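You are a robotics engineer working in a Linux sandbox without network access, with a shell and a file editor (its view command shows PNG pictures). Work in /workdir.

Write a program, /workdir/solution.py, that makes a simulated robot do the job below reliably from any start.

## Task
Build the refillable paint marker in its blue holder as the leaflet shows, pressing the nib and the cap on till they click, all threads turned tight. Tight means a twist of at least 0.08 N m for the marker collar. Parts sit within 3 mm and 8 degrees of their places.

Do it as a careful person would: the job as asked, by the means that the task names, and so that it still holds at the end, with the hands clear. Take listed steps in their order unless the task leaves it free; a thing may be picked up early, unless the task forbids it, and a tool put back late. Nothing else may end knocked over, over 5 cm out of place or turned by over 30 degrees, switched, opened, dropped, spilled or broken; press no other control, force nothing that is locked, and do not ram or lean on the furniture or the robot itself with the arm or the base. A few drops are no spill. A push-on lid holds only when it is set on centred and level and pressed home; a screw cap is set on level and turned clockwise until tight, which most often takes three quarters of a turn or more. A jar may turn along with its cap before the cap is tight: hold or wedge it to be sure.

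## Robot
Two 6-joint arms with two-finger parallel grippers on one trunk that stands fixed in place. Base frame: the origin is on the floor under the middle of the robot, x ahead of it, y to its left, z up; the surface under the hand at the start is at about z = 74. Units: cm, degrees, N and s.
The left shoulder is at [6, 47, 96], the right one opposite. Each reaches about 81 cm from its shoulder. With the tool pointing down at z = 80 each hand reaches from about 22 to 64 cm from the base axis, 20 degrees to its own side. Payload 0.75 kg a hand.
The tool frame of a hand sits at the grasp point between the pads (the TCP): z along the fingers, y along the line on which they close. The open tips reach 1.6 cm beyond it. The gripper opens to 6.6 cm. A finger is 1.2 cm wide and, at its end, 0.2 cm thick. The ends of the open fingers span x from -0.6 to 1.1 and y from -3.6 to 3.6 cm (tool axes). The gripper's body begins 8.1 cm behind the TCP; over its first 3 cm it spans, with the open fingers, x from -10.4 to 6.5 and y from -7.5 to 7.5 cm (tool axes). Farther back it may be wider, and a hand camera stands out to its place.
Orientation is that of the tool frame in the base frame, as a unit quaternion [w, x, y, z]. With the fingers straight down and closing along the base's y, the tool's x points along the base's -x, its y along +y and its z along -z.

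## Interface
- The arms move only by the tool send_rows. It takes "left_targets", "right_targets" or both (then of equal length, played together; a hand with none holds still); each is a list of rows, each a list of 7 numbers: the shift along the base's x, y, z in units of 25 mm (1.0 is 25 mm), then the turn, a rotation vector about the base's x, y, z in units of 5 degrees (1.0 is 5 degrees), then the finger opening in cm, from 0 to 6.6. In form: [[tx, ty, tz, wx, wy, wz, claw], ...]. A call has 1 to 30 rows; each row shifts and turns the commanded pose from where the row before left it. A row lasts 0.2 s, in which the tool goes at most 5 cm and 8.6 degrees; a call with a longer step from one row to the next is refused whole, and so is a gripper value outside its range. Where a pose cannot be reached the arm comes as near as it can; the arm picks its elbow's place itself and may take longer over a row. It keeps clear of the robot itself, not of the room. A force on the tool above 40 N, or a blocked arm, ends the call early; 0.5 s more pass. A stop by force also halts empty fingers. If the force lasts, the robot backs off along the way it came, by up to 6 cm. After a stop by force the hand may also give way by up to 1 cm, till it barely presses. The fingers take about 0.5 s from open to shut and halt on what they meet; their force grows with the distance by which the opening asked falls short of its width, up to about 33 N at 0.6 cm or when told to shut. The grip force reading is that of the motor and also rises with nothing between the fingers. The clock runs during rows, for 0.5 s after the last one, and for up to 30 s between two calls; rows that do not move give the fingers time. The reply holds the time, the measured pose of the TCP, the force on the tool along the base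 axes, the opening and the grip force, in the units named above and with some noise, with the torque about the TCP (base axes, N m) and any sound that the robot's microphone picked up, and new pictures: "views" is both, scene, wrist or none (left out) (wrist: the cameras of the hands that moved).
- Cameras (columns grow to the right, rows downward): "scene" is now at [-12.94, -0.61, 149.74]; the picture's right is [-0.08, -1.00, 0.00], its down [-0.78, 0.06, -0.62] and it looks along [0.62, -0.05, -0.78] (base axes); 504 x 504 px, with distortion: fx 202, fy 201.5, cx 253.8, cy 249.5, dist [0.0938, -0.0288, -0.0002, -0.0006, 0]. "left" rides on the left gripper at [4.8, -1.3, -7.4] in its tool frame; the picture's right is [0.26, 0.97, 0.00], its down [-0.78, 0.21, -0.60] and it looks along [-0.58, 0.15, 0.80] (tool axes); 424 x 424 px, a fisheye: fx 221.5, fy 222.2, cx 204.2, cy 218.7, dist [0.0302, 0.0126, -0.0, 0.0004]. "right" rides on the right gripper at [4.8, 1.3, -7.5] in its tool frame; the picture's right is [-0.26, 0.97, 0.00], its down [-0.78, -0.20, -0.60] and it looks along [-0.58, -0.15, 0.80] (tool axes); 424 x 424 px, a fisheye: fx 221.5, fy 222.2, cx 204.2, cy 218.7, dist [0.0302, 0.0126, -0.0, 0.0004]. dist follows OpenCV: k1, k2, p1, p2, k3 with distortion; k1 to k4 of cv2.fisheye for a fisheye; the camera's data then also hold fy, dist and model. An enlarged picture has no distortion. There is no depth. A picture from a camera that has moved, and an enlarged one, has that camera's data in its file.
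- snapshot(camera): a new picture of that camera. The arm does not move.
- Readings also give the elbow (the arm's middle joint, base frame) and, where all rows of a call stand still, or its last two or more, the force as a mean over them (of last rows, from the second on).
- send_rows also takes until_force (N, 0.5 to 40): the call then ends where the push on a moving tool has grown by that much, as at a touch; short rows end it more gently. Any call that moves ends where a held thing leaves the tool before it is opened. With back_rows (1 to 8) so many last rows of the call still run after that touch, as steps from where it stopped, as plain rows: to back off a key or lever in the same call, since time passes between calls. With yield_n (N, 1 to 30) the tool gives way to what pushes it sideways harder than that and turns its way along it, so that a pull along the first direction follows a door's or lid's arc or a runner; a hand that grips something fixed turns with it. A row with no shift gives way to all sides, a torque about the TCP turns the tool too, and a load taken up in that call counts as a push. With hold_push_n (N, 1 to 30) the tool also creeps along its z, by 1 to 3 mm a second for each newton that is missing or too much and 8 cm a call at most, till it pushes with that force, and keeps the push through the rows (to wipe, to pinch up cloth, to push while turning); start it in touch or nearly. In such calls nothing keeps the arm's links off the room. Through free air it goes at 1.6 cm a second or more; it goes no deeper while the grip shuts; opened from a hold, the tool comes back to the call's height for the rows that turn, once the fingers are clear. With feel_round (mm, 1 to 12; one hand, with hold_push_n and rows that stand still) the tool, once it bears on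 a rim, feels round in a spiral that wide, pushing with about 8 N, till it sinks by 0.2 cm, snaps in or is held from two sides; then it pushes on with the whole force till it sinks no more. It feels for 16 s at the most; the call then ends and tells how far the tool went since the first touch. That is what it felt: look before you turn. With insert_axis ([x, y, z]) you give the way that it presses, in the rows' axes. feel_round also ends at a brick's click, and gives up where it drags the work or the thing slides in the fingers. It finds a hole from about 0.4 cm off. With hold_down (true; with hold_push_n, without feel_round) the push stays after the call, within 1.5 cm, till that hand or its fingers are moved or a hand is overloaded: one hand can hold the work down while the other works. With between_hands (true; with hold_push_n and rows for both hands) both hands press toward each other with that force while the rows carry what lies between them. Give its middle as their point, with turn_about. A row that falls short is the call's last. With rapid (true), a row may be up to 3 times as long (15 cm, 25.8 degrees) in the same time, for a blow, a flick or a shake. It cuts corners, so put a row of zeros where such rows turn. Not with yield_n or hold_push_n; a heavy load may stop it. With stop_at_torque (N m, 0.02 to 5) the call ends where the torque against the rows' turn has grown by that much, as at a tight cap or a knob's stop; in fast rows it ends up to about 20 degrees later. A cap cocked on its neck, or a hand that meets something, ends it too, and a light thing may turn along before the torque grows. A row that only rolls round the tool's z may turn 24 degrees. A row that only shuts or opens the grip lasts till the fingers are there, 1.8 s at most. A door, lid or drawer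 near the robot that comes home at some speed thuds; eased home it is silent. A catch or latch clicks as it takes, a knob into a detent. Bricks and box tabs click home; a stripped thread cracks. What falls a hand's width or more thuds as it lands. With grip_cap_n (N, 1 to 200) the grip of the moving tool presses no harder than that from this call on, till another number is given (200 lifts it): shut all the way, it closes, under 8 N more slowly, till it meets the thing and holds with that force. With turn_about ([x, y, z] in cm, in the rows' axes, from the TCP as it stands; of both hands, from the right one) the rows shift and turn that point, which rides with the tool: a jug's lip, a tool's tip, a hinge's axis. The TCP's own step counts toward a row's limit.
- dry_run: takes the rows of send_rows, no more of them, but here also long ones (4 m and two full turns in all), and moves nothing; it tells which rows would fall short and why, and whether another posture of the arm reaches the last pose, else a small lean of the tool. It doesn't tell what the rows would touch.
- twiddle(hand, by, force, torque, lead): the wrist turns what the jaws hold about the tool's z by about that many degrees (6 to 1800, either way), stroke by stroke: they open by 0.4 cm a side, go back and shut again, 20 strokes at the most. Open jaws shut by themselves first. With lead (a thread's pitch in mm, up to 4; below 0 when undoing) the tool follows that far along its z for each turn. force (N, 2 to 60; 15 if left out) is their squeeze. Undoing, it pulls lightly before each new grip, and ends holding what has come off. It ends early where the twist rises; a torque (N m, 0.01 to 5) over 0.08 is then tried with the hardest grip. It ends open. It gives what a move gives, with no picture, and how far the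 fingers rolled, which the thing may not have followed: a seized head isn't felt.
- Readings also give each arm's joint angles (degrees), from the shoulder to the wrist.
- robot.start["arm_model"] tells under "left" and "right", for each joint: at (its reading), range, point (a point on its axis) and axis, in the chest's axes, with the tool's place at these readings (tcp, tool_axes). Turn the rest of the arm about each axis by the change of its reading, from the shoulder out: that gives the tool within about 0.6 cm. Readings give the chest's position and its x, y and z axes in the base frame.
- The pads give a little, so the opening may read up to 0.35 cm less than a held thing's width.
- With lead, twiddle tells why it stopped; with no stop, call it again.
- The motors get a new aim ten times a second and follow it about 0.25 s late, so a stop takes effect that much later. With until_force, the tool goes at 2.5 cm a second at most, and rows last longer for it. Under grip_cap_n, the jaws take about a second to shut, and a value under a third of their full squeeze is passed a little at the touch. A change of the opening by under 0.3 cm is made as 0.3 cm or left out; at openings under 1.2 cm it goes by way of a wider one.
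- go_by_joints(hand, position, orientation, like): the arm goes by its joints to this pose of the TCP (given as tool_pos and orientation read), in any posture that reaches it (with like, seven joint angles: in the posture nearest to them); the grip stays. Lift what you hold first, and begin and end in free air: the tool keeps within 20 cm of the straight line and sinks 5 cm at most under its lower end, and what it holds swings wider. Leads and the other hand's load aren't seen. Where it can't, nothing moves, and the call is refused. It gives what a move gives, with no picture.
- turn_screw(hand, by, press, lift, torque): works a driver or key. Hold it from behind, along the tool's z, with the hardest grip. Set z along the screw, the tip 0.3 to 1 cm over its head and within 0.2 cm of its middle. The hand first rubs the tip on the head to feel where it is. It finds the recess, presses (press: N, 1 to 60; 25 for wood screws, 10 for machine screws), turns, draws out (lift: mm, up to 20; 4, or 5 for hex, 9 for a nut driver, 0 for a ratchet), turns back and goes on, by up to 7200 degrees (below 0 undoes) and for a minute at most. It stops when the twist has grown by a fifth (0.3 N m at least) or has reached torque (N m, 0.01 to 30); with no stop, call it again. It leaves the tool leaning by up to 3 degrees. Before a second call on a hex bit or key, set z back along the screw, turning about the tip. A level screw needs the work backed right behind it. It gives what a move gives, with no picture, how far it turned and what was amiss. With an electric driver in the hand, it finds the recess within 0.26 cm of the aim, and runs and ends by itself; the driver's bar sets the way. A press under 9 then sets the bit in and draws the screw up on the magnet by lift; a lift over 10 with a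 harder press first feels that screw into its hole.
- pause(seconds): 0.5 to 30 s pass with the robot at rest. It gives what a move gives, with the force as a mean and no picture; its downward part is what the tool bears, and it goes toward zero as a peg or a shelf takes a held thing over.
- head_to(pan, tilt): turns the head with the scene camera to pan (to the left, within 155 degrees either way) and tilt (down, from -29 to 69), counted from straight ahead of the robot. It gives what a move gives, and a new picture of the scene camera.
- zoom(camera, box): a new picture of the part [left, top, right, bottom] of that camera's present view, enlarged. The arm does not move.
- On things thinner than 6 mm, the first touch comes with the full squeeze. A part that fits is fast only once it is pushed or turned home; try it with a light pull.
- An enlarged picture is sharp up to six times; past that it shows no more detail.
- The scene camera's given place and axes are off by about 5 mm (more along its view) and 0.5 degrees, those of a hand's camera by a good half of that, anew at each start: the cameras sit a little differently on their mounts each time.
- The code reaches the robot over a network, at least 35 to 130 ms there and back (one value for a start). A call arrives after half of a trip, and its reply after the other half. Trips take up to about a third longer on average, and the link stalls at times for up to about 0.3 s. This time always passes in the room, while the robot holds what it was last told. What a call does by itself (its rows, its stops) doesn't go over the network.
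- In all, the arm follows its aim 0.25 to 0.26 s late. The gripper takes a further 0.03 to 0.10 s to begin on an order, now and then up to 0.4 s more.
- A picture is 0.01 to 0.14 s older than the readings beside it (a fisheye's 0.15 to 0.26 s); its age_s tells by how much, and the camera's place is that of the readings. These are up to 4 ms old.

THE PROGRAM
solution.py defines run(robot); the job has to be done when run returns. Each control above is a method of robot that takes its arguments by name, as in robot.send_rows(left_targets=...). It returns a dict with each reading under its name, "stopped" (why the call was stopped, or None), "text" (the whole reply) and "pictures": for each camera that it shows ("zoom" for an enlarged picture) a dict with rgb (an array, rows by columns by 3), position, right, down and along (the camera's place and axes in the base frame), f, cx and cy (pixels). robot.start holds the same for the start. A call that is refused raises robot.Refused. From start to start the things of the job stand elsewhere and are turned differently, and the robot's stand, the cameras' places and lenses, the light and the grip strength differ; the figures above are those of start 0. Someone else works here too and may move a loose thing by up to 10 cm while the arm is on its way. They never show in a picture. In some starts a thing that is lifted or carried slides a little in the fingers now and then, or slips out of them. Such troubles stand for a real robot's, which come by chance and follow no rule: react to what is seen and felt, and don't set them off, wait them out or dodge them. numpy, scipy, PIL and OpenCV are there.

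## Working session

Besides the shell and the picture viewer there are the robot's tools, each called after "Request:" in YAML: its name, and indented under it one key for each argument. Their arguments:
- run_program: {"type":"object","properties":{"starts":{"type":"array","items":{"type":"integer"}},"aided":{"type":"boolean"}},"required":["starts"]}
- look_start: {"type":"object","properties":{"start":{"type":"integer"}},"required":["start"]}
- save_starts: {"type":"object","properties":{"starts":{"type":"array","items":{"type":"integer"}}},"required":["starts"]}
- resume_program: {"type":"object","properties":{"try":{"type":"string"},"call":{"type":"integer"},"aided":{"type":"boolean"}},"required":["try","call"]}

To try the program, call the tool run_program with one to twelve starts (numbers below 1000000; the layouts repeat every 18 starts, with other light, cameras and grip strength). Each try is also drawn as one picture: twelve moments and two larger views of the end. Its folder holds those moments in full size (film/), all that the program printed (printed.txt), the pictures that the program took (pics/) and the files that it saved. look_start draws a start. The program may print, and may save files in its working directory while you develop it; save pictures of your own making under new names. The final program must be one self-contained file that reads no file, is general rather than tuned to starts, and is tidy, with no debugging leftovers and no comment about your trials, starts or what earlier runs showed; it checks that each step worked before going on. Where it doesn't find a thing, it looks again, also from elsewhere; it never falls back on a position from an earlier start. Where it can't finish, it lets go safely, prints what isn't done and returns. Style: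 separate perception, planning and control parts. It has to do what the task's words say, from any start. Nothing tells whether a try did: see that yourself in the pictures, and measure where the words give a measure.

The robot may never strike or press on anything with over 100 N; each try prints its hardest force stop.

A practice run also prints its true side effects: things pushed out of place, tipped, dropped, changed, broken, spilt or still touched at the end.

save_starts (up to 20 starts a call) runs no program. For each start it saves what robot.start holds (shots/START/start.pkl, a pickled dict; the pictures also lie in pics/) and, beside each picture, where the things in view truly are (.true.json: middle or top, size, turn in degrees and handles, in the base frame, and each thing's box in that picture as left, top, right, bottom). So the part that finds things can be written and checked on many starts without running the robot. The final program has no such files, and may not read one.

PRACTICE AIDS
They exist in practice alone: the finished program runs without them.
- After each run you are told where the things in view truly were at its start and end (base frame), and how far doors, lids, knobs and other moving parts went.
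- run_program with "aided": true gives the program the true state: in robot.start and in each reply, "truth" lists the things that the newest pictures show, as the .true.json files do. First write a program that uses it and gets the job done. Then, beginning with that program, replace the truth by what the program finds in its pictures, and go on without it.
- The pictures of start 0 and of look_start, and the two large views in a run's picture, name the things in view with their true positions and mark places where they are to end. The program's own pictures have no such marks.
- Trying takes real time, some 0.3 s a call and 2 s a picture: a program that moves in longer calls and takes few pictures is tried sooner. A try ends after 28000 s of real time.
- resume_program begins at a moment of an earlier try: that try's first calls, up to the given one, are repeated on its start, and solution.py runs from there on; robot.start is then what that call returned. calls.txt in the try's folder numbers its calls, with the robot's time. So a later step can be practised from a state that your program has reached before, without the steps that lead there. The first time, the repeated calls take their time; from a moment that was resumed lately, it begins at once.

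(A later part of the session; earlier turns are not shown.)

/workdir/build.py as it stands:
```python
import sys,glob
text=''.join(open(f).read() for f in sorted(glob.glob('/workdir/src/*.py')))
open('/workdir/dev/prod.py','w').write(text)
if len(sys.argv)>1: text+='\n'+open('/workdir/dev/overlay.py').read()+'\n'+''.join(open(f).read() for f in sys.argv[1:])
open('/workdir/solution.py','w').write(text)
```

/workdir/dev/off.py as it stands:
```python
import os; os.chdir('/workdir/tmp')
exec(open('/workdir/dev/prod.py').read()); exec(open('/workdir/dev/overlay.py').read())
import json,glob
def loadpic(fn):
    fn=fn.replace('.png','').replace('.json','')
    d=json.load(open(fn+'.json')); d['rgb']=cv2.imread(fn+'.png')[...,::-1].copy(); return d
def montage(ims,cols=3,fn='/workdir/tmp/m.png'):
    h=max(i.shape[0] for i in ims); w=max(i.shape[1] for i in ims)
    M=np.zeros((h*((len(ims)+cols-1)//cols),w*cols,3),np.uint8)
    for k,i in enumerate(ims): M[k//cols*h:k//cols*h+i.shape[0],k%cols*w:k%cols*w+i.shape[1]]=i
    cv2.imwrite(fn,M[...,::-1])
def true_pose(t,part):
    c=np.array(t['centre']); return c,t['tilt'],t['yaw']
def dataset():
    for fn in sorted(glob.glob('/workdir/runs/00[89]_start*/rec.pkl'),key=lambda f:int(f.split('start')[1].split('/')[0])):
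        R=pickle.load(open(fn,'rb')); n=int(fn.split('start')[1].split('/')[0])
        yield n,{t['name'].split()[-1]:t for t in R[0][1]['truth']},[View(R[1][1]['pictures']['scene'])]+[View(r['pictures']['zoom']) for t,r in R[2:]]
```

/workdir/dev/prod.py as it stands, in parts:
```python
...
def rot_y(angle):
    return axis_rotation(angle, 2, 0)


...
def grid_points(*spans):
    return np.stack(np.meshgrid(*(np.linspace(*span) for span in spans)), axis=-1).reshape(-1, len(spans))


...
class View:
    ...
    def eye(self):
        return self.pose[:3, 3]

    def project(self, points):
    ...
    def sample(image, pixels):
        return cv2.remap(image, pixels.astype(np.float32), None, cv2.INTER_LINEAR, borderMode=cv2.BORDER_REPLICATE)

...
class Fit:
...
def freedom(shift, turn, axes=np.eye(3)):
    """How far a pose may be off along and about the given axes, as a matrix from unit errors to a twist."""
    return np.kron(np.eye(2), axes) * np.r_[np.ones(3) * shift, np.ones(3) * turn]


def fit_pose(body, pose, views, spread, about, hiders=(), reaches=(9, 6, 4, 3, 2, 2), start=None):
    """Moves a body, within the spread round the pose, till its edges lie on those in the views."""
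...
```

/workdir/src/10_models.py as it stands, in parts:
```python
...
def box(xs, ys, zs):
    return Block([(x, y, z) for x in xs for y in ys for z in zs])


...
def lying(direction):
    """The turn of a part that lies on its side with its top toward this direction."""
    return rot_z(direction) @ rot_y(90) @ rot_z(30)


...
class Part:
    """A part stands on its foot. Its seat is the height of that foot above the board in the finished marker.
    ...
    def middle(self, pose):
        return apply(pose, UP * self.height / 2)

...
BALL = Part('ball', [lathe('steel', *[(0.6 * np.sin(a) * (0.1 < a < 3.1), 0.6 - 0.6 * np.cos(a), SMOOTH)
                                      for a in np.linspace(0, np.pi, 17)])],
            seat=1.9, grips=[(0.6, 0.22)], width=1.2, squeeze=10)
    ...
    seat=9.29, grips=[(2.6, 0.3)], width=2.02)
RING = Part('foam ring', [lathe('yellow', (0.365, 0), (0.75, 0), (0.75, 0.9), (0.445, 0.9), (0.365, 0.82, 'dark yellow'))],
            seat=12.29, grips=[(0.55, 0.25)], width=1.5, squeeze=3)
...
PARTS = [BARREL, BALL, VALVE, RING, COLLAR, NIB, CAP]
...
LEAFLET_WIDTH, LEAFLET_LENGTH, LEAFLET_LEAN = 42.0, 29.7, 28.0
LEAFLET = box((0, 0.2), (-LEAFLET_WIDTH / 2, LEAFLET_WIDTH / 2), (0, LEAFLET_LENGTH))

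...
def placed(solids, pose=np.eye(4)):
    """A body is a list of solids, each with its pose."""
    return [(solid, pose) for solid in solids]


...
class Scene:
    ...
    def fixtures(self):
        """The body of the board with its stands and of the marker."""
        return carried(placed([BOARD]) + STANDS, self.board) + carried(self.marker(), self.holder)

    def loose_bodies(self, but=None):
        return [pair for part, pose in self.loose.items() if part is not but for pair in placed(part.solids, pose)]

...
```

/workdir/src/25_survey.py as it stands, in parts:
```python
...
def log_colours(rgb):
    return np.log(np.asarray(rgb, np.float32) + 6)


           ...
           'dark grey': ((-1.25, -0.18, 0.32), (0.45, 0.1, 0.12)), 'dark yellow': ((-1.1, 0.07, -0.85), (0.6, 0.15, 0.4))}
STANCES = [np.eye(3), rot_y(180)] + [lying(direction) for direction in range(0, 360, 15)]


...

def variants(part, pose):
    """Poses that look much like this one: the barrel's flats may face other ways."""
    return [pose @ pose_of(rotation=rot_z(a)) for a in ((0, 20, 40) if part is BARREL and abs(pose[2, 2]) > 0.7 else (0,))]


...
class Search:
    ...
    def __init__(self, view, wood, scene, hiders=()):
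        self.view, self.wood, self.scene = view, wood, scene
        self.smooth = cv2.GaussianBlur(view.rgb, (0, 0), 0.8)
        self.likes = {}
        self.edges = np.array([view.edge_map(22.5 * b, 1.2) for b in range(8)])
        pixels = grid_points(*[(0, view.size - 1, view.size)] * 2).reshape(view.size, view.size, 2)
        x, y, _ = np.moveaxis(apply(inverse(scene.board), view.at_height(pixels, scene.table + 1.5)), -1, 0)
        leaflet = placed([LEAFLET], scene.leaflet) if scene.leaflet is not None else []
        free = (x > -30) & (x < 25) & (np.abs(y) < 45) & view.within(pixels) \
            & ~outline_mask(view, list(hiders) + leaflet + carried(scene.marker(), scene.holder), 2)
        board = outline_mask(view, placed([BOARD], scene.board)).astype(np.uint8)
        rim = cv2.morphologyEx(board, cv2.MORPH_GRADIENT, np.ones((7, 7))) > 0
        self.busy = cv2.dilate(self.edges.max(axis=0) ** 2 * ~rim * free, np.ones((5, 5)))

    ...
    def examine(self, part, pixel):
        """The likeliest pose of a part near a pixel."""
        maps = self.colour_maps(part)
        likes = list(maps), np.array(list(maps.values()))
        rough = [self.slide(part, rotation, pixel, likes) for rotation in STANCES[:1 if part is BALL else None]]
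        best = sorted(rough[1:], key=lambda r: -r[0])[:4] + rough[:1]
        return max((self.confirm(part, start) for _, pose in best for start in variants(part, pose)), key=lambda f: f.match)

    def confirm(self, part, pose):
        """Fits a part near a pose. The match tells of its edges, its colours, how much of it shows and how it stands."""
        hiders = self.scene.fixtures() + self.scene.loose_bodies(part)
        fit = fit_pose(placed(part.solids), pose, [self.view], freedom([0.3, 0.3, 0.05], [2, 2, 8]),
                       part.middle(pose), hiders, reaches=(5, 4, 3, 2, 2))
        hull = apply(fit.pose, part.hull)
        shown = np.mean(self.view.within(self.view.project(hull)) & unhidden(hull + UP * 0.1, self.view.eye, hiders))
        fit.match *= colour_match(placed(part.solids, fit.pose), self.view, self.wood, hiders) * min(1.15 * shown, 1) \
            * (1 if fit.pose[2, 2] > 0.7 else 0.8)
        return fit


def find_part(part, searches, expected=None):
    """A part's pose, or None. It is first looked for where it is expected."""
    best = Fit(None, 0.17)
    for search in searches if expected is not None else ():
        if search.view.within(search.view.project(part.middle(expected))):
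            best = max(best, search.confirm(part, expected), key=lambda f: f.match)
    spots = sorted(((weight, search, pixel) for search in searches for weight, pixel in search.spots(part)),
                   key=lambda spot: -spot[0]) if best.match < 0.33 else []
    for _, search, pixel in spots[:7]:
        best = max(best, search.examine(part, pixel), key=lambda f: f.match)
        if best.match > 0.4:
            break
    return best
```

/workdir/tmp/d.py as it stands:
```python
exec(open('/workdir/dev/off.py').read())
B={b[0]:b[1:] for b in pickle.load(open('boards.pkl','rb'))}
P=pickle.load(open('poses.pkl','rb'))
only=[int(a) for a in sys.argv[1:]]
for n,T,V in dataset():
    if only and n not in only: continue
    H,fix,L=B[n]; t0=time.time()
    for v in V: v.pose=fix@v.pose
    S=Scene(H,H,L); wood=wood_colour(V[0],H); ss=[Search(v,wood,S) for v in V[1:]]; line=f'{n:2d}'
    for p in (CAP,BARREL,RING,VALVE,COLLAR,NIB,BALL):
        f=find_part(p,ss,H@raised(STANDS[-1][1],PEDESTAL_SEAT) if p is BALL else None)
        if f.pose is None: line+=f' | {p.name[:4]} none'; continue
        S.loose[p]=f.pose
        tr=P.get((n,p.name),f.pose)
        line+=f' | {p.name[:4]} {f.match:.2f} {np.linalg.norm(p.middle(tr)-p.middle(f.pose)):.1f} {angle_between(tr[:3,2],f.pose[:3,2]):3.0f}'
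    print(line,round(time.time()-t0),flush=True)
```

View /workdir/tmp/m.png

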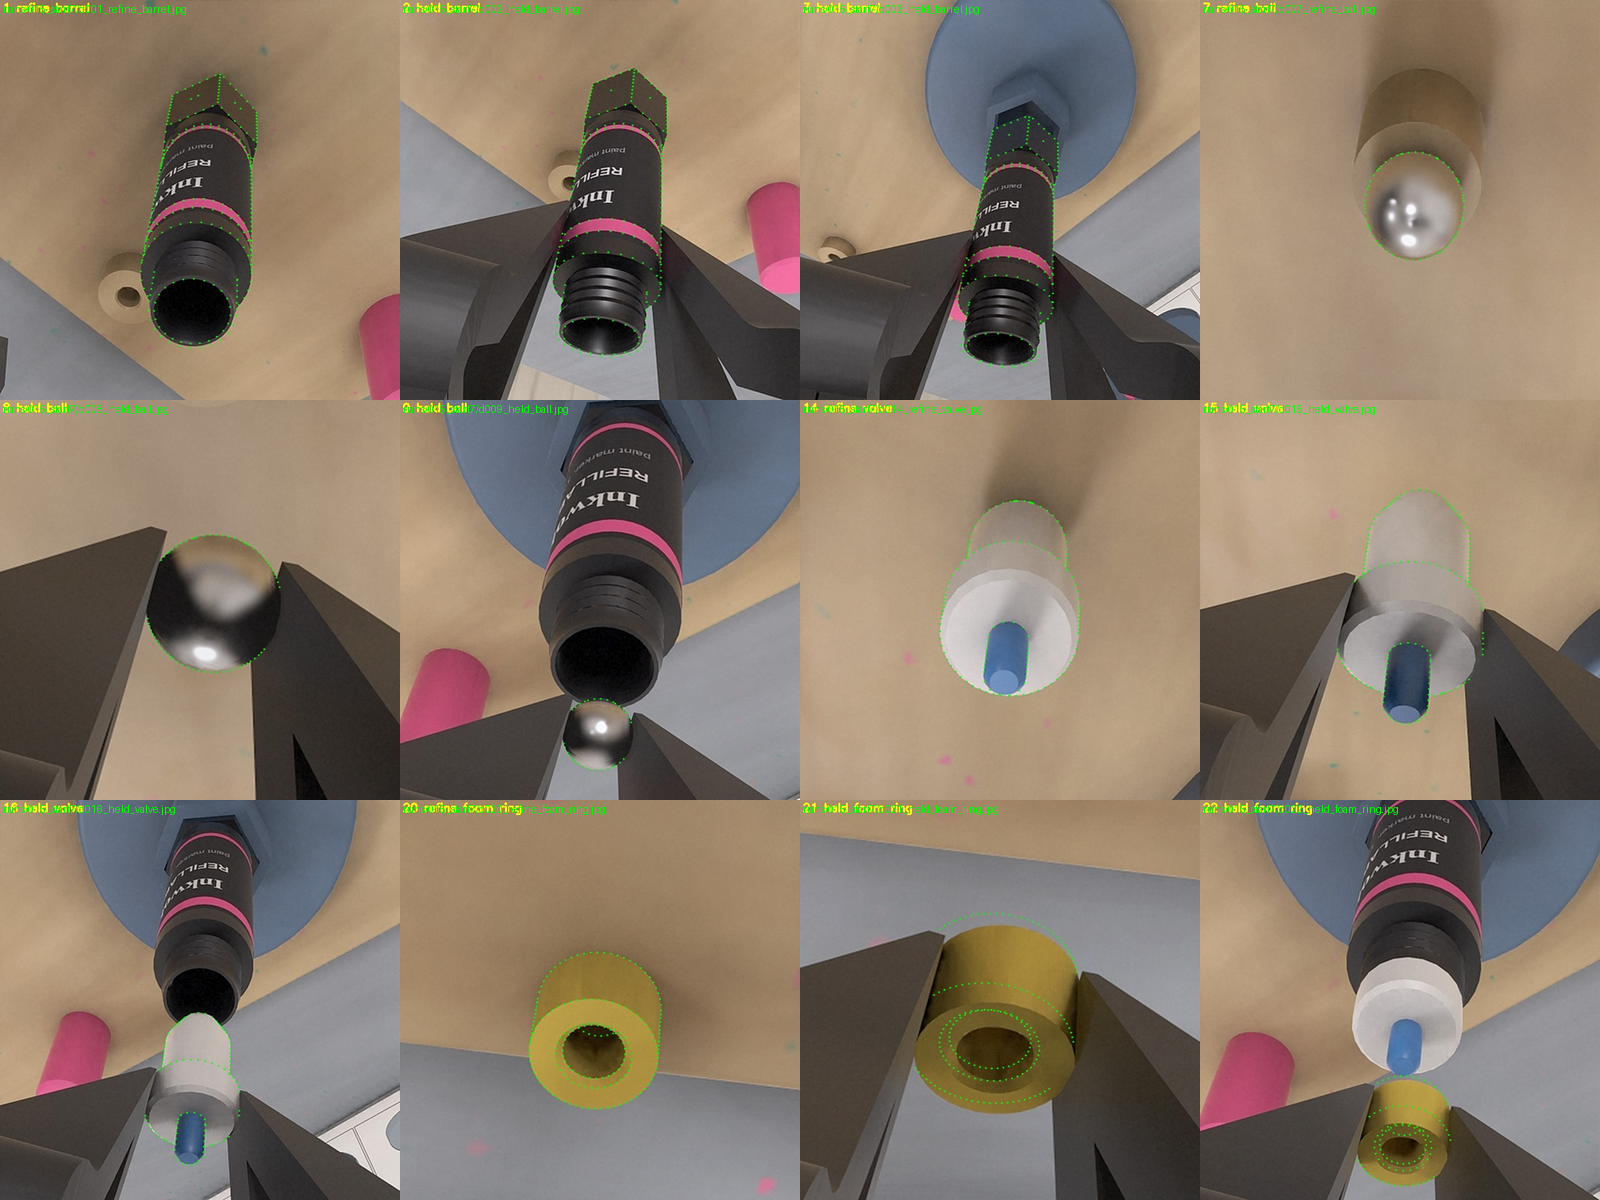

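```bash
cd /workdir; python3 - <<'E'
s=open('src/25_survey.py').read()
s=s.replace("""STANCES = [np.eye(3), rot_y(180)] + [lying(direction) for direction in range(0, 360, 15)]
""","")
s=s.replace('''def variants(part, pose):''','''def glint(view, wood, pose):
    """From 0 to 1, how brightly the ball shines. It mirrors what is round it, so from afar it has no outline."""
    spots = view.project(BALL.middle(pose) + grid_points((-0.4, 0.4, 9), (-0.4, 0.4, 9), (0, 0, 1)))
    return float(np.clip((log_colours(view.sample(view.rgb, spots[None])) - wood).min(axis=2).max() / 0.25, 0, 1))


def stances(part):
    """The ways in which a part can rest: upright, upside down and on its side."""
    count = 2 * max(int(3 * part.height), 6)
    return [np.eye(3)] if part is BALL else [np.eye(3), rot_y(180)] + [lying(360 * k / count) for k in range(count)]


def variants(part, pose):''')
s=s.replace("STANCES[:1 if part is BALL else None]","stances(part)")
s=s.replace("""        fit = fit_pose(placed(part.solids), pose, [self.view], freedom([0.3, 0.3, 0.05], [2, 2, 8]),
                       part.middle(pose), hiders, reaches=(5, 4, 3, 2, 2))
""","""        fit = Fit(pose, glint(self.view, self.wood, pose)) if part is BALL else fit_pose(
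            placed(part.solids), pose, [self.view], freedom([0.3, 0.3, 0.05], [2, 2, 8]), part.middle(pose), hiders,
            reaches=(5, 4, 3, 2, 2))
""")
s=s.replace("best = Fit(None, 0.17)","best = Fit(None, 0.15)")
open('src/25_survey.py','w').write(s)
s=open('src/10_models.py').read()
s=s.replace("(0.365, 0), (0.75, 0), (0.75, 0.9), (0.445, 0.9), (0.365, 0.82, 'dark yellow'))]","(0.45, 0), (0.76, 0), (0.76, 0.91), (0.45, 0.91), (0.37, 0.83, 'dark yellow'),\n                                (0.37, 0.08, 'yellow'))]")
open('src/10_models.py','w').write(s)
s=open('tmp/d.py').read()
s=s.replace("    print(line,round","""    line+=' || false'
    for p in PARTS:
        if p in S.loose:
            q=Part('x',p.solids,0,[],0); S.loose[q]=S.loose[p]; m=max([s.examine(p,u).match for w,s,u in sorted(((w,s,u) for s in ss for w,u in s.spots(p)),key=lambda x:-x[0])[:4]]+[0]); line+=f' {m:.2f}'; del S.loose[q]
    print(line,round""")
open('tmp/d.py','w').write(s)
E
python3 build.py dev/e3.py; export OMP_NUM_THREADS=1 OPENBLAS_NUM_THREADS=1; (python3 tmp/d.py 0 1 2 3 4 5 6 7 8 > tmp/o1.txt 2>&1 &  python3 tmp/d.py 9 11 12 13 14 15 16 17 > tmp/o2.txt 2>&1; wait); cat tmp/o1.txt tmp/o2.txt
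```

```text
 0 | cap 0.66 0.0   0 | barr 0.43 0.0   0 | foam 0.46 0.0   0 | valv 0.69 0.0   0 | coll 0.54 0.0   0 | nib 0.52 0.0   0 | ball 0.46 0.1   0 || false 0.04 0.01 0.24 0.02 0.10 0.22 0.00 12
 1 | cap 0.74 0.0   0 | barr 0.44 0.0   0 | foam 0.50 0.0   0 | valv 0.72 0.0   0 | coll none | nib 0.43 0.0   0 | ball 0.43 0.1   0 || false 0.02 0.02 0.19 0.01 0.23 0.00 11
 2 | cap 0.45 0.0   0 | barr 0.24 0.4   5 | foam 0.48 0.0   0 | valv 0.63 0.0   1 | coll 0.28 0.0   1 | nib 0.48 0.0   0 | ball 0.49 0.3   0 || false 0.13 0.09 0.25 0.02 0.15 0.39 0.00 19
 3 | cap 0.68 0.0   0 | barr 0.45 0.0   0 | foam 0.44 0.0   0 | valv 0.45 1.7   0 | coll 0.52 0.0   0 | nib 0.47 0.0   0 | ball 0.49 0.3   0 || false 0.02 0.16 0.21 0.03 0.09 0.25 0.00 13
 4 | cap 0.73 0.0   0 | barr 0.39 0.0   0 | foam 0.50 0.0   0 | valv 0.62 0.0   0 | coll 0.23 0.0   1 | nib 0.50 0.0   0 | ball 0.44 0.3   0 || false 0.08 0.06 0.20 0.02 0.08 0.21 0.00 22
 5 | cap 0.70 0.0   0 | barr 0.45 0.0   0 | foam 0.55 0.0   0 | valv 0.71 0.0   0 | coll 0.55 0.0   0 | nib 0.62 0.0   0 | ball 0.49 0.1   0 || false 0.12 0.04 0.15 0.01 0.16 0.07 0.00 16
 6 | cap 0.71 0.0   0 | barr 0.42 0.0   0 | foam 0.44 0.0   1 | valv 0.58 0.0   0 | coll 0.55 0.0   0 | nib 0.44 0.0   0 | ball 0.53 0.1   0 || false 0.03 0.01 0.18 0.01 0.08 0.25 0.00 10
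 7 | cap 0.69 0.0   1 | barr 0.37 0.0   0 | foam 0.56 0.0   0 | valv 0.61 0.0   1 | coll 0.48 0.0   0 | nib 0.57 0.0   1 | ball 0.49 0.3   0 || false 0.08 0.15 0.22 0.02 0.07 0.22 0.00 20
 8 | cap 0.70 0.0   0 | barr 0.48 0.0   0 | foam 0.55 0.0   0 | valv 0.67 0.0   0 | coll 0.26 0.0   1 | nib 0.42 0.0   0 | ball 0.49 0.3   0 || false 0.14 0.13 0.15 0.01 0.11 0.23 0.00 16
 9 | cap 0.42 0.0   0 | barr 0.40 0.0   0 | foam 0.51 0.0   0 | valv 0.38 0.0   1 | coll 0.51 0.0   0 | nib 0.52 0.0   0 | ball 0.47 0.1   0 || false 0.04 0.14 0.18 0.03 0.07 0.25 0.00 11
11 | cap 0.50 0.0 180 | barr 0.36 0.0   0 | foam 0.41 0.0   0 | valv 0.59 0.0   0 | coll 0.56 0.0   0 | nib 0.40 0.0   0 | ball 0.57 0.2   0 || false 0.09 0.05 0.23 0.02 0.12 0.27 0.00 19
12 | cap 0.62 0.0   0 | barr 0.46 0.0   0 | foam 0.48 0.4   0 | valv 0.41 1.7   0 | coll 0.50 0.0   0 | nib 0.57 0.0   0 | ball 0.51 0.3   0 || false 0.02 0.07 0.22 0.01 0.13 0.34 0.00 12
13 | cap 0.48 0.0 180 | barr 0.44 0.0   0 | foam 0.50 0.0   0 | valv 0.62 0.0   0 | coll 0.61 0.0   0 | nib 0.58 0.0   0 | ball 0.45 0.3   0 || false 0.04 0.07 0.27 0.02 0.13 0.40 0.00 10
14 | cap 0.66 0.0   0 | barr 0.34 0.0   0 | foam 0.44 0.0   0 | valv 0.62 0.0   0 | coll 0.50 0.0   0 | nib 0.37 0.0   0 | ball 0.51 0.2   0 || false 0.13 0.07 0.20 0.01 0.09 0.27 0.00 22
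15 | cap 0.75 0.0   0 | barr 0.44 0.0   0 | foam 0.49 0.0   0 | valv 0.32 0.0   1 | coll 0.54 0.0   0 | nib 0.57 0.0   0 | ball 0.45 0.4   0 || false 0.12 0.06 0.19 0.01 0.08 0.24 0.00 15
16 | cap 0.47 0.0 179 | barr 0.41 0.0   0 | foam 0.50 0.0   0 | valv 0.65 0.0   0 | coll 0.57 0.0   0 | nib 0.55 0.0   0 | ball 0.52 0.1   0 || false 0.04 0.08 0.17 0.03 0.11 0.24 0.00 10
17 | cap 0.73 0.0   0 | barr 0.46 0.0   0 | foam 0.47 0.0   0 | valv 0.50 0.0   0 | coll 0.52 0.0   0 | nib 0.51 0.0   0 | ball 0.49 0.1   0 || false 0.04 0.07 0.18 0.03 0.16 0.24 0.00 13
```

```bash
cd /workdir; python3 - <<'E'
s=open('src/10_models.py').read()
s=s.replace("LEAFLET = box((0, 0.2), (-LEAFLET_WIDTH / 2, LEAFLET_WIDTH / 2), (0, LEAFLET_LENGTH))","LEAFLET = box((-0.6, 3.0), (-LEAFLET_WIDTH / 2 - 1.2, LEAFLET_WIDTH / 2 + 1.2), (-0.3, LEAFLET_LENGTH + 1))")
s=s.replace('''    def loose_bodies(self, but=None):''','''    def surroundings(self, but=None):
        """Everything that may hide a part."""
        return self.fixtures() + self.loose_bodies(but) + placed([] if self.leaflet is None else [LEAFLET], self.leaflet)

    def loose_bodies(self, but=None):''')
open('src/10_models.py','w').write(s)
s=open('src/25_survey.py').read()
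s=s.replace("hiders = self.scene.fixtures() + self.scene.loose_bodies(part)","hiders = self.scene.surroundings(part)")
s=s.replace("""        leaflet = placed([LEAFLET], scene.leaflet) if scene.leaflet is not None else []
""","""        leaflet = placed([] if scene.leaflet is None else [LEAFLET], scene.leaflet)
""")
open('src/25_survey.py','w').write(s)
E
python3 build.py dev/e3.py; export OMP_NUM_THREADS=1 OPENBLAS_NUM_THREADS=1; (python3 tmp/d.py 0 2 4 6 8 > tmp/o1.txt 2>&1 &  python3 tmp/d.py 11 12 13 14 15 > tmp/o2.txt 2>&1; wait); cat tmp/o1.txt tmp/o2.txt
```

```text
 0 | cap 0.66 0.0   0 | barr 0.43 0.0   0 | foam 0.46 0.0   0 | valv 0.69 0.0   0 | coll 0.54 0.0   0 | nib 0.52 0.0   0 | ball 0.46 0.1   0 || false 0.04 0.01 0.05 0.02 0.07 0.04 0.00 15
 2 | cap 0.45 0.0   0 | barr 0.24 0.4   5 | foam 0.48 0.0   0 | valv 0.63 0.0   1 | coll 0.27 0.0   1 | nib 0.48 0.0   0 | ball 0.49 0.3   0 || false 0.13 0.09 0.08 0.02 0.11 0.08 0.00 24
 4 | cap 0.73 0.0   0 | barr 0.39 0.0   0 | foam 0.50 0.0   0 | valv 0.62 0.0   0 | coll 0.23 0.0   1 | nib 0.50 0.0   0 | ball 0.44 0.3   0 || false 0.08 0.06 0.08 0.02 0.08 0.06 0.00 17
 6 | cap 0.71 0.0   0 | barr 0.42 0.0   0 | foam 0.44 0.0   1 | valv 0.58 0.0   0 | coll 0.55 0.0   0 | nib 0.44 0.0   0 | ball 0.53 0.1   0 || false 0.03 0.01 0.07 0.01 0.06 0.03 0.00 10
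 8 | cap 0.70 0.0   0 | barr 0.48 0.0   0 | foam 0.55 0.0   0 | valv 0.67 0.0   0 | coll 0.26 0.0   1 | nib 0.42 0.0   0 | ball 0.49 0.3   0 || false 0.14 0.13 0.09 0.01 0.08 0.03 0.00 13
11 | cap 0.50 0.0 180 | barr 0.37 0.0   0 | foam 0.41 0.0   0 | valv 0.59 0.0   0 | coll 0.56 0.0   0 | nib 0.40 0.0   0 | ball 0.57 0.2   0 || false 0.09 0.05 0.06 0.02 0.09 0.04 0.00 24
12 | cap 0.62 0.0   0 | barr 0.46 0.0   0 | foam 0.48 0.4   0 | valv 0.41 1.7   0 | coll 0.50 0.0   0 | nib 0.57 0.0   0 | ball 0.51 0.3   0 || false 0.02 0.15 0.30 0.01 0.08 0.05 0.00 14
13 | cap 0.48 0.0 180 | barr 0.44 0.0   0 | foam 0.50 0.0   0 | valv 0.62 0.0   0 | coll 0.61 0.0   0 | nib 0.58 0.0   0 | ball 0.45 0.3   0 || false 0.04 0.07 0.04 0.02 0.13 0.06 0.00 10
14 | cap 0.66 0.0   0 | barr 0.34 0.0   0 | foam 0.44 0.0   0 | valv 0.61 0.0   0 | coll 0.50 0.0   0 | nib 0.37 0.0   0 | ball 0.51 0.2   0 || false 0.13 0.07 0.10 0.01 0.06 0.02 0.00 17
15 | cap 0.75 0.0   0 | barr 0.44 0.0   0 | foam 0.49 0.0   0 | valv 0.32 0.0   1 | coll 0.54 0.0   0 | nib 0.57 0.0   0 | ball 0.45 0.4   0 || false 0.12 0.06 0.12 0.01 0.07 0.06 0.00 13
```

```bash
cd /workdir; cat dev/e3b.py; cut -c1-170 runs/017_start7/log.txt | head -60; cut -c1-150 runs/018_start7/log.txt | head -34
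```

```text
def done(robot,A,S,part,hold,H,opening):
    draw(A.look_at(apply(H,grid_points((-2,2,2),(-2,2,2),(part.seat-1,part.seat+part.height,2)))),[],'down '+part.name); log('held truth',robot_truth(A,part))
    A.grip(opening); A.slide(shifted(A.pose,UP*4)); 
    S.fitted[part]=raised(np.eye(4),part.seat)
    draw(A.look_at(apply(H,grid_points((-2,2,2),(-2,2,2),(part.seat-1,part.seat+part.height,2)))),[carried(S.marker(),H)],'end '+part.name); log('free truth',robot_truth(A,part))
    save(robot,part.name.split()[-1],S,A)
def run(robot):
    robot=Proxy(robot); S,A=start(robot)
    part=BARREL; hold=pick(A,S,part); hold,T,H=hover(A,S,part,hold,3.81)
    for k in range(5):
        if enter(A,hold,T,H,3.81): break
    descend(A,part,hold,T,H,3.4,1.3,.8); done(robot,A,S,part,hold,H,4.2)
    part=BALL; hold=pick(A,S,part); hold,T,H=hover(A,S,part,hold,11.5)
    A.slide(T(11.6),.3); A.settle(T(11.5),.08,.08,hold[:3,3]); log(foot(A,hold,H)); part.seat=10.5; done(robot,A,S,part,hold,H,2.4); del S.fitted[BALL]
    cam=A.pose@A.mount; A.slide(shifted(A.pose,apply(H,UP*21)-cam[:3,3])); A.settle(shifted(A.pose,apply(H,UP*21)-(A.pose@A.mount)[:3,3]))
    draw(A.look_at(apply(H,grid_points((-1.2,1.2,2),(-1.2,1.2,2),(11.5,11.5,1)))),[],'bore')
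    part=VALVE; hold=pick(A,S,part); hold,T,H=hover(A,S,part,hold,11.5)
    enter(A,hold,T,H,11.2,tol=.08); descend(A,part,hold,T,H,10.8,8.8,.5); done(robot,A,S,part,hold,H,3.2)
    part=RING; hold=pick(A,S,part); hold,T,H=hover(A,S,part,hold,13.3)
    enter(A,hold,T,H,13.25); descend(A,part,hold,T,H,12.8,12.2,.3); done(robot,A,S,part,hold,H,2.6)
    part=COLLAR; hold=pick(A,S,part); hold,T,H=hover(A,S,part,hold,13.3)
    enter(A,hold,T,H,12.3); descend(A,part,hold,T,H,11.9,10,.4); log(robot_truth(A,part)); save(robot,'collar_on',S,A,hold,H)
    draw(A.look_at(apply(H,grid_points((-2,2,2),(-2,2,2),(part.seat-1,part.seat+part.height,2)))),[],'down '+part.name)
stroke 0 width 2.75 6.1
   [-0.12 -0.36  0.32] lag [-0.33  0.13  0.75] [0.16, 0.07, 0.02] .0, 1.0, 0.0], [0.0, 0.0, 1.0]] head pan, tilt: [-5.7, 60.5]
   [-0.05 -0.17  0.5 ] lag [-0.18  0.34  0.79] [-0.1, -0.08, 0.03] .0, 1.0, 0.0], [0.0, 0.0, 1.0]] head pan, tilt: [-5.7, 60.5]
   [ 0.22 -0.06  0.7 ] lag [-0.23  0.14  1.01] [-0.05, -0.13, 0.12] .0, 1.0, 0.0], [0.0, 0.0, 1.0]] head pan, tilt: [-5.7, 60.5]
([39.5, 7.5, 87.6], 60.0, 0) ([39.5, 7.5, 81.7], -95.0, 0) -90.0
saved stroke0 252
stroke 1 width 2.75 6.4
   [-0.21 -0.14  0.55] lag [-0.36 -0.41  1.3 ] [0.14, 0.02, 0.1] .0, 1.0, 0.0], [0.0, 0.0, 1.0]] head pan, tilt: [-5.7, 60.5]
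   [-0.41  0.01  0.89] lag [-0.17 -0.22  1.57] [0.13, 0.05, 0.14] .0, 1.0, 0.0], [0.0, 0.0, 1.0]] head pan, tilt: [-5.7, 60.5]
   [-0.34  0.28  0.41] lag [0.18 0.13 0.85] [-0.06, -0.15, 0.1] .0, 1.0, 0.0], [0.0, 0.0, 1.0]] head pan, tilt: [-5.7, 60.5]
   [-0.07  0.15  0.47] lag [-0.19  0.12  1.17] [0.03, 0.1, 0.1] .0, 1.0, 0.0], [0.0, 0.0, 1.0]] head pan, tilt: [-5.7, 60.5]
   [-0.23  0.22  0.29] lag [0.08 0.24 0.75] [-0.06, -0.13, 0.08] .0, 1.0, 0.0], [0.0, 0.0, 1.0]] head pan, tilt: [-5.7, 60.5]
   [-0.29  0.17  0.7 ] lag [0.06 0.45 1.28] [0.09, 0.05, 0.16] .0, 1.0, 0.0], [0.0, 0.0, 1.0]] head pan, tilt: [-5.7, 60.5]
([39.5, 7.5, 87.6], 49.0, 0) ([39.5, 7.5, 81.7], -95.0, 0) -90.0
saved stroke1 263
stroke 2 width 2.7 6.9
   [-0.25 -0.25  0.67] lag [-0.27 -0.27  1.31] [0.17, 0.02, 0.05] .0, 1.0, 0.0], [0.0, 0.0, 1.0]] head pan, tilt: [-5.7, 60.5]
   [-0.42 -0.35  0.89] lag [-0.36  0.13  1.72] [0.17, 0.05, 0.12] .0, 1.0, 0.0], [0.0, 0.0, 1.0]] head pan, tilt: [-5.7, 60.5]
   [-0.28 -0.38  0.51] lag [-0.39  0.21  1.37] [-0.09, -0.1, 0.07] .0, 1.0, 0.0], [0.0, 0.0, 1.0]] head pan, tilt: [-5.7, 60.5]
   [-0.27 -0.02  0.5 ] lag [-0.03  0.14  1.13] [0.14, 0.12, 0.08] .0, 1.0, 0.0], [0.0, 0.0, 1.0]] head pan, tilt: [-5.7, 60.5]
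([39.5, 7.5, 87.6], 49.0, 0) ([39.5, 7.5, 81.7], -94.0, 0) -90.0
saved stroke2 271
stroke 3 width 2.7 6.9
   [-0.25 -0.16  0.76] lag [-0.35 -0.33  1.44] [0.12, 0.03, 0.14] .0, 1.0, 0.0], [0.0, 0.0, 1.0]] head pan, tilt: [-5.7, 60.5]
   [-0.38 -0.33  0.65] lag [-0.44  0.05  1.38] [0.16, 0.08, 0.05] .0, 1.0, 0.0], [0.0, 0.0, 1.0]] head pan, tilt: [-5.7, 60.5]
   [-0.32 -0.02  0.89] lag [-0.24 -0.13  1.52] [0.13, 0.06, 0.18] .0, 1.0, 0.0], [0.0, 0.0, 1.0]] head pan, tilt: [-5.7, 60.5]
([39.5, 7.5, 87.6], 48.0, 0) ([39.5, 7.5, 81.7], -95.0, 0) -91.0
saved stroke3 278
stroke 4 width 2.67 12.1
   [-0.37 -0.08  0.82] lag [-0.23 -0.08  1.57] [0.21, 0.03, 0.15] .0, 1.0, 0.0], [0.0, 0.0, 1.0]] head pan, tilt: [-5.7, 60.5]
   [-0.37  0.31  1.2 ] lag [ 0.11 -0.52  1.64] [0.16, 0.03, 0.21] .0, 1.0, 0.0], [0.0, 0.0, 1.0]] head pan, tilt: [-5.7, 60.5]
   [-0.5  -0.2   0.87] lag [-0.32  0.31  1.72] [-0.08, -0.05, 0.16] .0, 1.0, 0.0], [0.0, 0.0, 1.0]] head pan, tilt: [-5.7, 60.5]
   [-0.49 -0.19  0.75] lag [-0.31  0.41  1.61] [0.12, 0.03, 0.15] .0, 1.0, 0.0], [0.0, 0.0, 1.0]] head pan, tilt: [-5.7, 60.5]
([39.5, 7.5, 87.6], 42.0, 0) ([39.5, 7.5, 81.7], -95.0, 0) -91.0
saved stroke4 288
stroke 5 width 2.65 22.4
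   [-0.59 -0.06  1.72] lag [-0.15  0.01  2.3 ] [0.12, 0.08, 0.26] .0, 1.0, 0.0], [0.0, 0.0, 1.0]] head pan, tilt: [-5.7, 60.5]
   [-0.76 -0.08  2.21] lag [-0.17  0.15  2.77] [0.21, 0.08, 0.38] .0, 1.0, 0.0], [0.0, 0.0, 1.0]] head pan, tilt: [-5.7, 60.5]
   [-0.64  0.06  1.44] lag [0.   0.18 1.93] [0.15, 0.05, 0.31] .0, 1.0, 0.0], [0.0, 0.0, 1.0]] head pan, tilt: [-5.7, 60.5]
   [-0.38  0.03  1.23] lag [-0.18 -0.03  1.87] [0.04, 0.0, 0.24] .0, 1.0, 0.0], [0.0, 0.0, 1.0]] head pan, tilt: [-5.7, 60.5]
([39.5, 7.5, 87.6], 41.0, 0) ([39.5, 7.5, 81.7], -96.0, 0) -92.0
saved stroke5 297
stroke 6 width 2.65 25.0
   [-0.41  0.04  1.19] lag [-0.08  0.45  1.73] [-0.01, -0.07, 0.18] , 0.0001], [0.0, -0.0001, 1.0]] head pan, tilt: [-5.7, 60.5]
   [-0.49  0.03  1.96] lag [-0.18  0.37  2.55] [0.21, 0.07, 0.29] .0, 1.0, 0.0], [0.0, 0.0, 1.0]] head pan, tilt: [-5.7, 60.5]
   [-0.63  0.23  2.37] lag [0.01 0.37 2.89] [0.02, -0.02, 0.38] .0, 1.0, 0.0], [0.0, 0.0, 1.0]] head pan, tilt: [-5.7, 60.5]
   [-0.64  0.18  2.55] lag [-0.1   0.45  3.14] [0.2, 0.04, 0.42] .0, 1.0, 0.0], [0.0, 0.0, 1.0]] head pan, tilt: [-5.7, 60.5]
   [-0.33  0.49  1.58] lag [ 0.2  -0.03  1.89] [0.16, 0.07, 0.32] .0, 1.0, 0.0], [0.0, 0.0, 1.0]] head pan, tilt: [-5.7, 60.5]
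([39.3, 7.6, 87.6], 39.0, 0) ([39.3, 7.6, 81.7], -99.0, 0) -95.0
saved stroke6 309
  # 289 send_rows None |  {"left joints allow a turn about the tool's z of": [200.0, -140.0]}
cost inf 0.0
  # 290 send_rows None |  {"left joints allow a turn about the tool's z of": [240.0, -100.0]}
  # 291 send_rows None |  {"left joints allow a turn about the tool's z of": [240.0, -100.0]}
refine nib 0.91 [-0.03  0.09  0.1  -0.18  0.25  0.01] [0.02 0.01 0.04 0.13 0.23 9.88]
  # 293 send_rows None |  {"left joints allow a turn about the tool's z of": [250.0, -100.0]}
  # 294 send_rows None |  {"left joints allow a turn about the tool's z of": [250.0, -100.0]}
  # 295 send_rows None |  {"left joints allow a turn about the tool's z of": [250.0, -100.0]}
  # 296 send_rows None |  {"left joints allow a turn about the tool's z of": [250.0, -100.0]}
at grasp [-0.04  0.04 -0.02 -0.05  0.21  0.11]
  # 297 send_rows None |  {"left joints allow a turn about the tool's z of": [250.0, -100.0]}
width 0.7 25.0 ([35.5, 15.1, 76.9], 17.0, 1)
  # 298 send_rows None |  {"left joints allow a turn about the tool's z of": [240.0, -100.0]}
lifted 0.7
held nib 0.464 [ 0.    0.1   0.06 -0.68  0.47  2.25] [0.12 0.02 0.1  0.32 1.23 2.19]
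  # 300 send_rows None |  {"left joints allow a turn about the tool's z of": [170.0, -180.0]}
  # 301 send_rows None |  {"left joints allow a turn about the tool's z of": [170.0, -180.0]}
  # 302 send_rows None |  {"left joints allow a turn about the tool's z of": [170.0, -180.0]}
  # 303 snapshot None | take {'taken': ''}
loc 0.807 [ 0.01  0.02  0.02 -0.08 -0.02 -0.02]
held nib 0.556 [ 0.   -0.    0.02  0.16  0.45 -0.56] [0.11 0.1  0.13 1.06 1.22 2.2 ]
marker 0.762 [-0.03  0.02  0.06  0.02 -0.14 -0.01] [0.01 0.01 0.03 0.07 0.07 0.3 ]
  # 305 send_rows None |  {"left joints allow a turn about the tool's z of": [170.0, -180.0]}
  # 306 send_rows None |  {"left joints allow a turn about the tool's z of": [170.0, -180.0]}
  # 307 send_rows None |  {"left joints allow a turn about the tool's z of": [170.0, -180.0]}
  # 308 send_rows None |  {"left joints allow a turn about the tool's z of": [170.0, -180.0]}
  # 309 send_rows None |  {"left joints allow a turn about the tool's z of": [170.0, -180.0]}
enter [0 0] calls 5 beside 0.023 [ 0.02 -0.06 15.1 ] -> [ 0.03  0.01 14.34] IN [-1.3, 1.3, 0.7]
  # 310 send_rows None |  {"left joints allow a turn about the tool's z of": [170.0, -170.0]}
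  z 13.75 [ 0.03  0.06 13.69] [0.2, -0.5, 3.1]
  # 311 send_rows None |  {"left joints allow a turn about the tool's z of": [170.0, -180.0]}
  z 13.35 [ 0.07  0.02 13.46] [1.0, -1.0, 3.9]
  # 312 send_rows None |  {"left joints allow a turn about the tool's z of": [170.0, -180.0]}
  z 12.95 [ 0.25 -0.24 13.44] [1.1, -0.1, 9.4]
```

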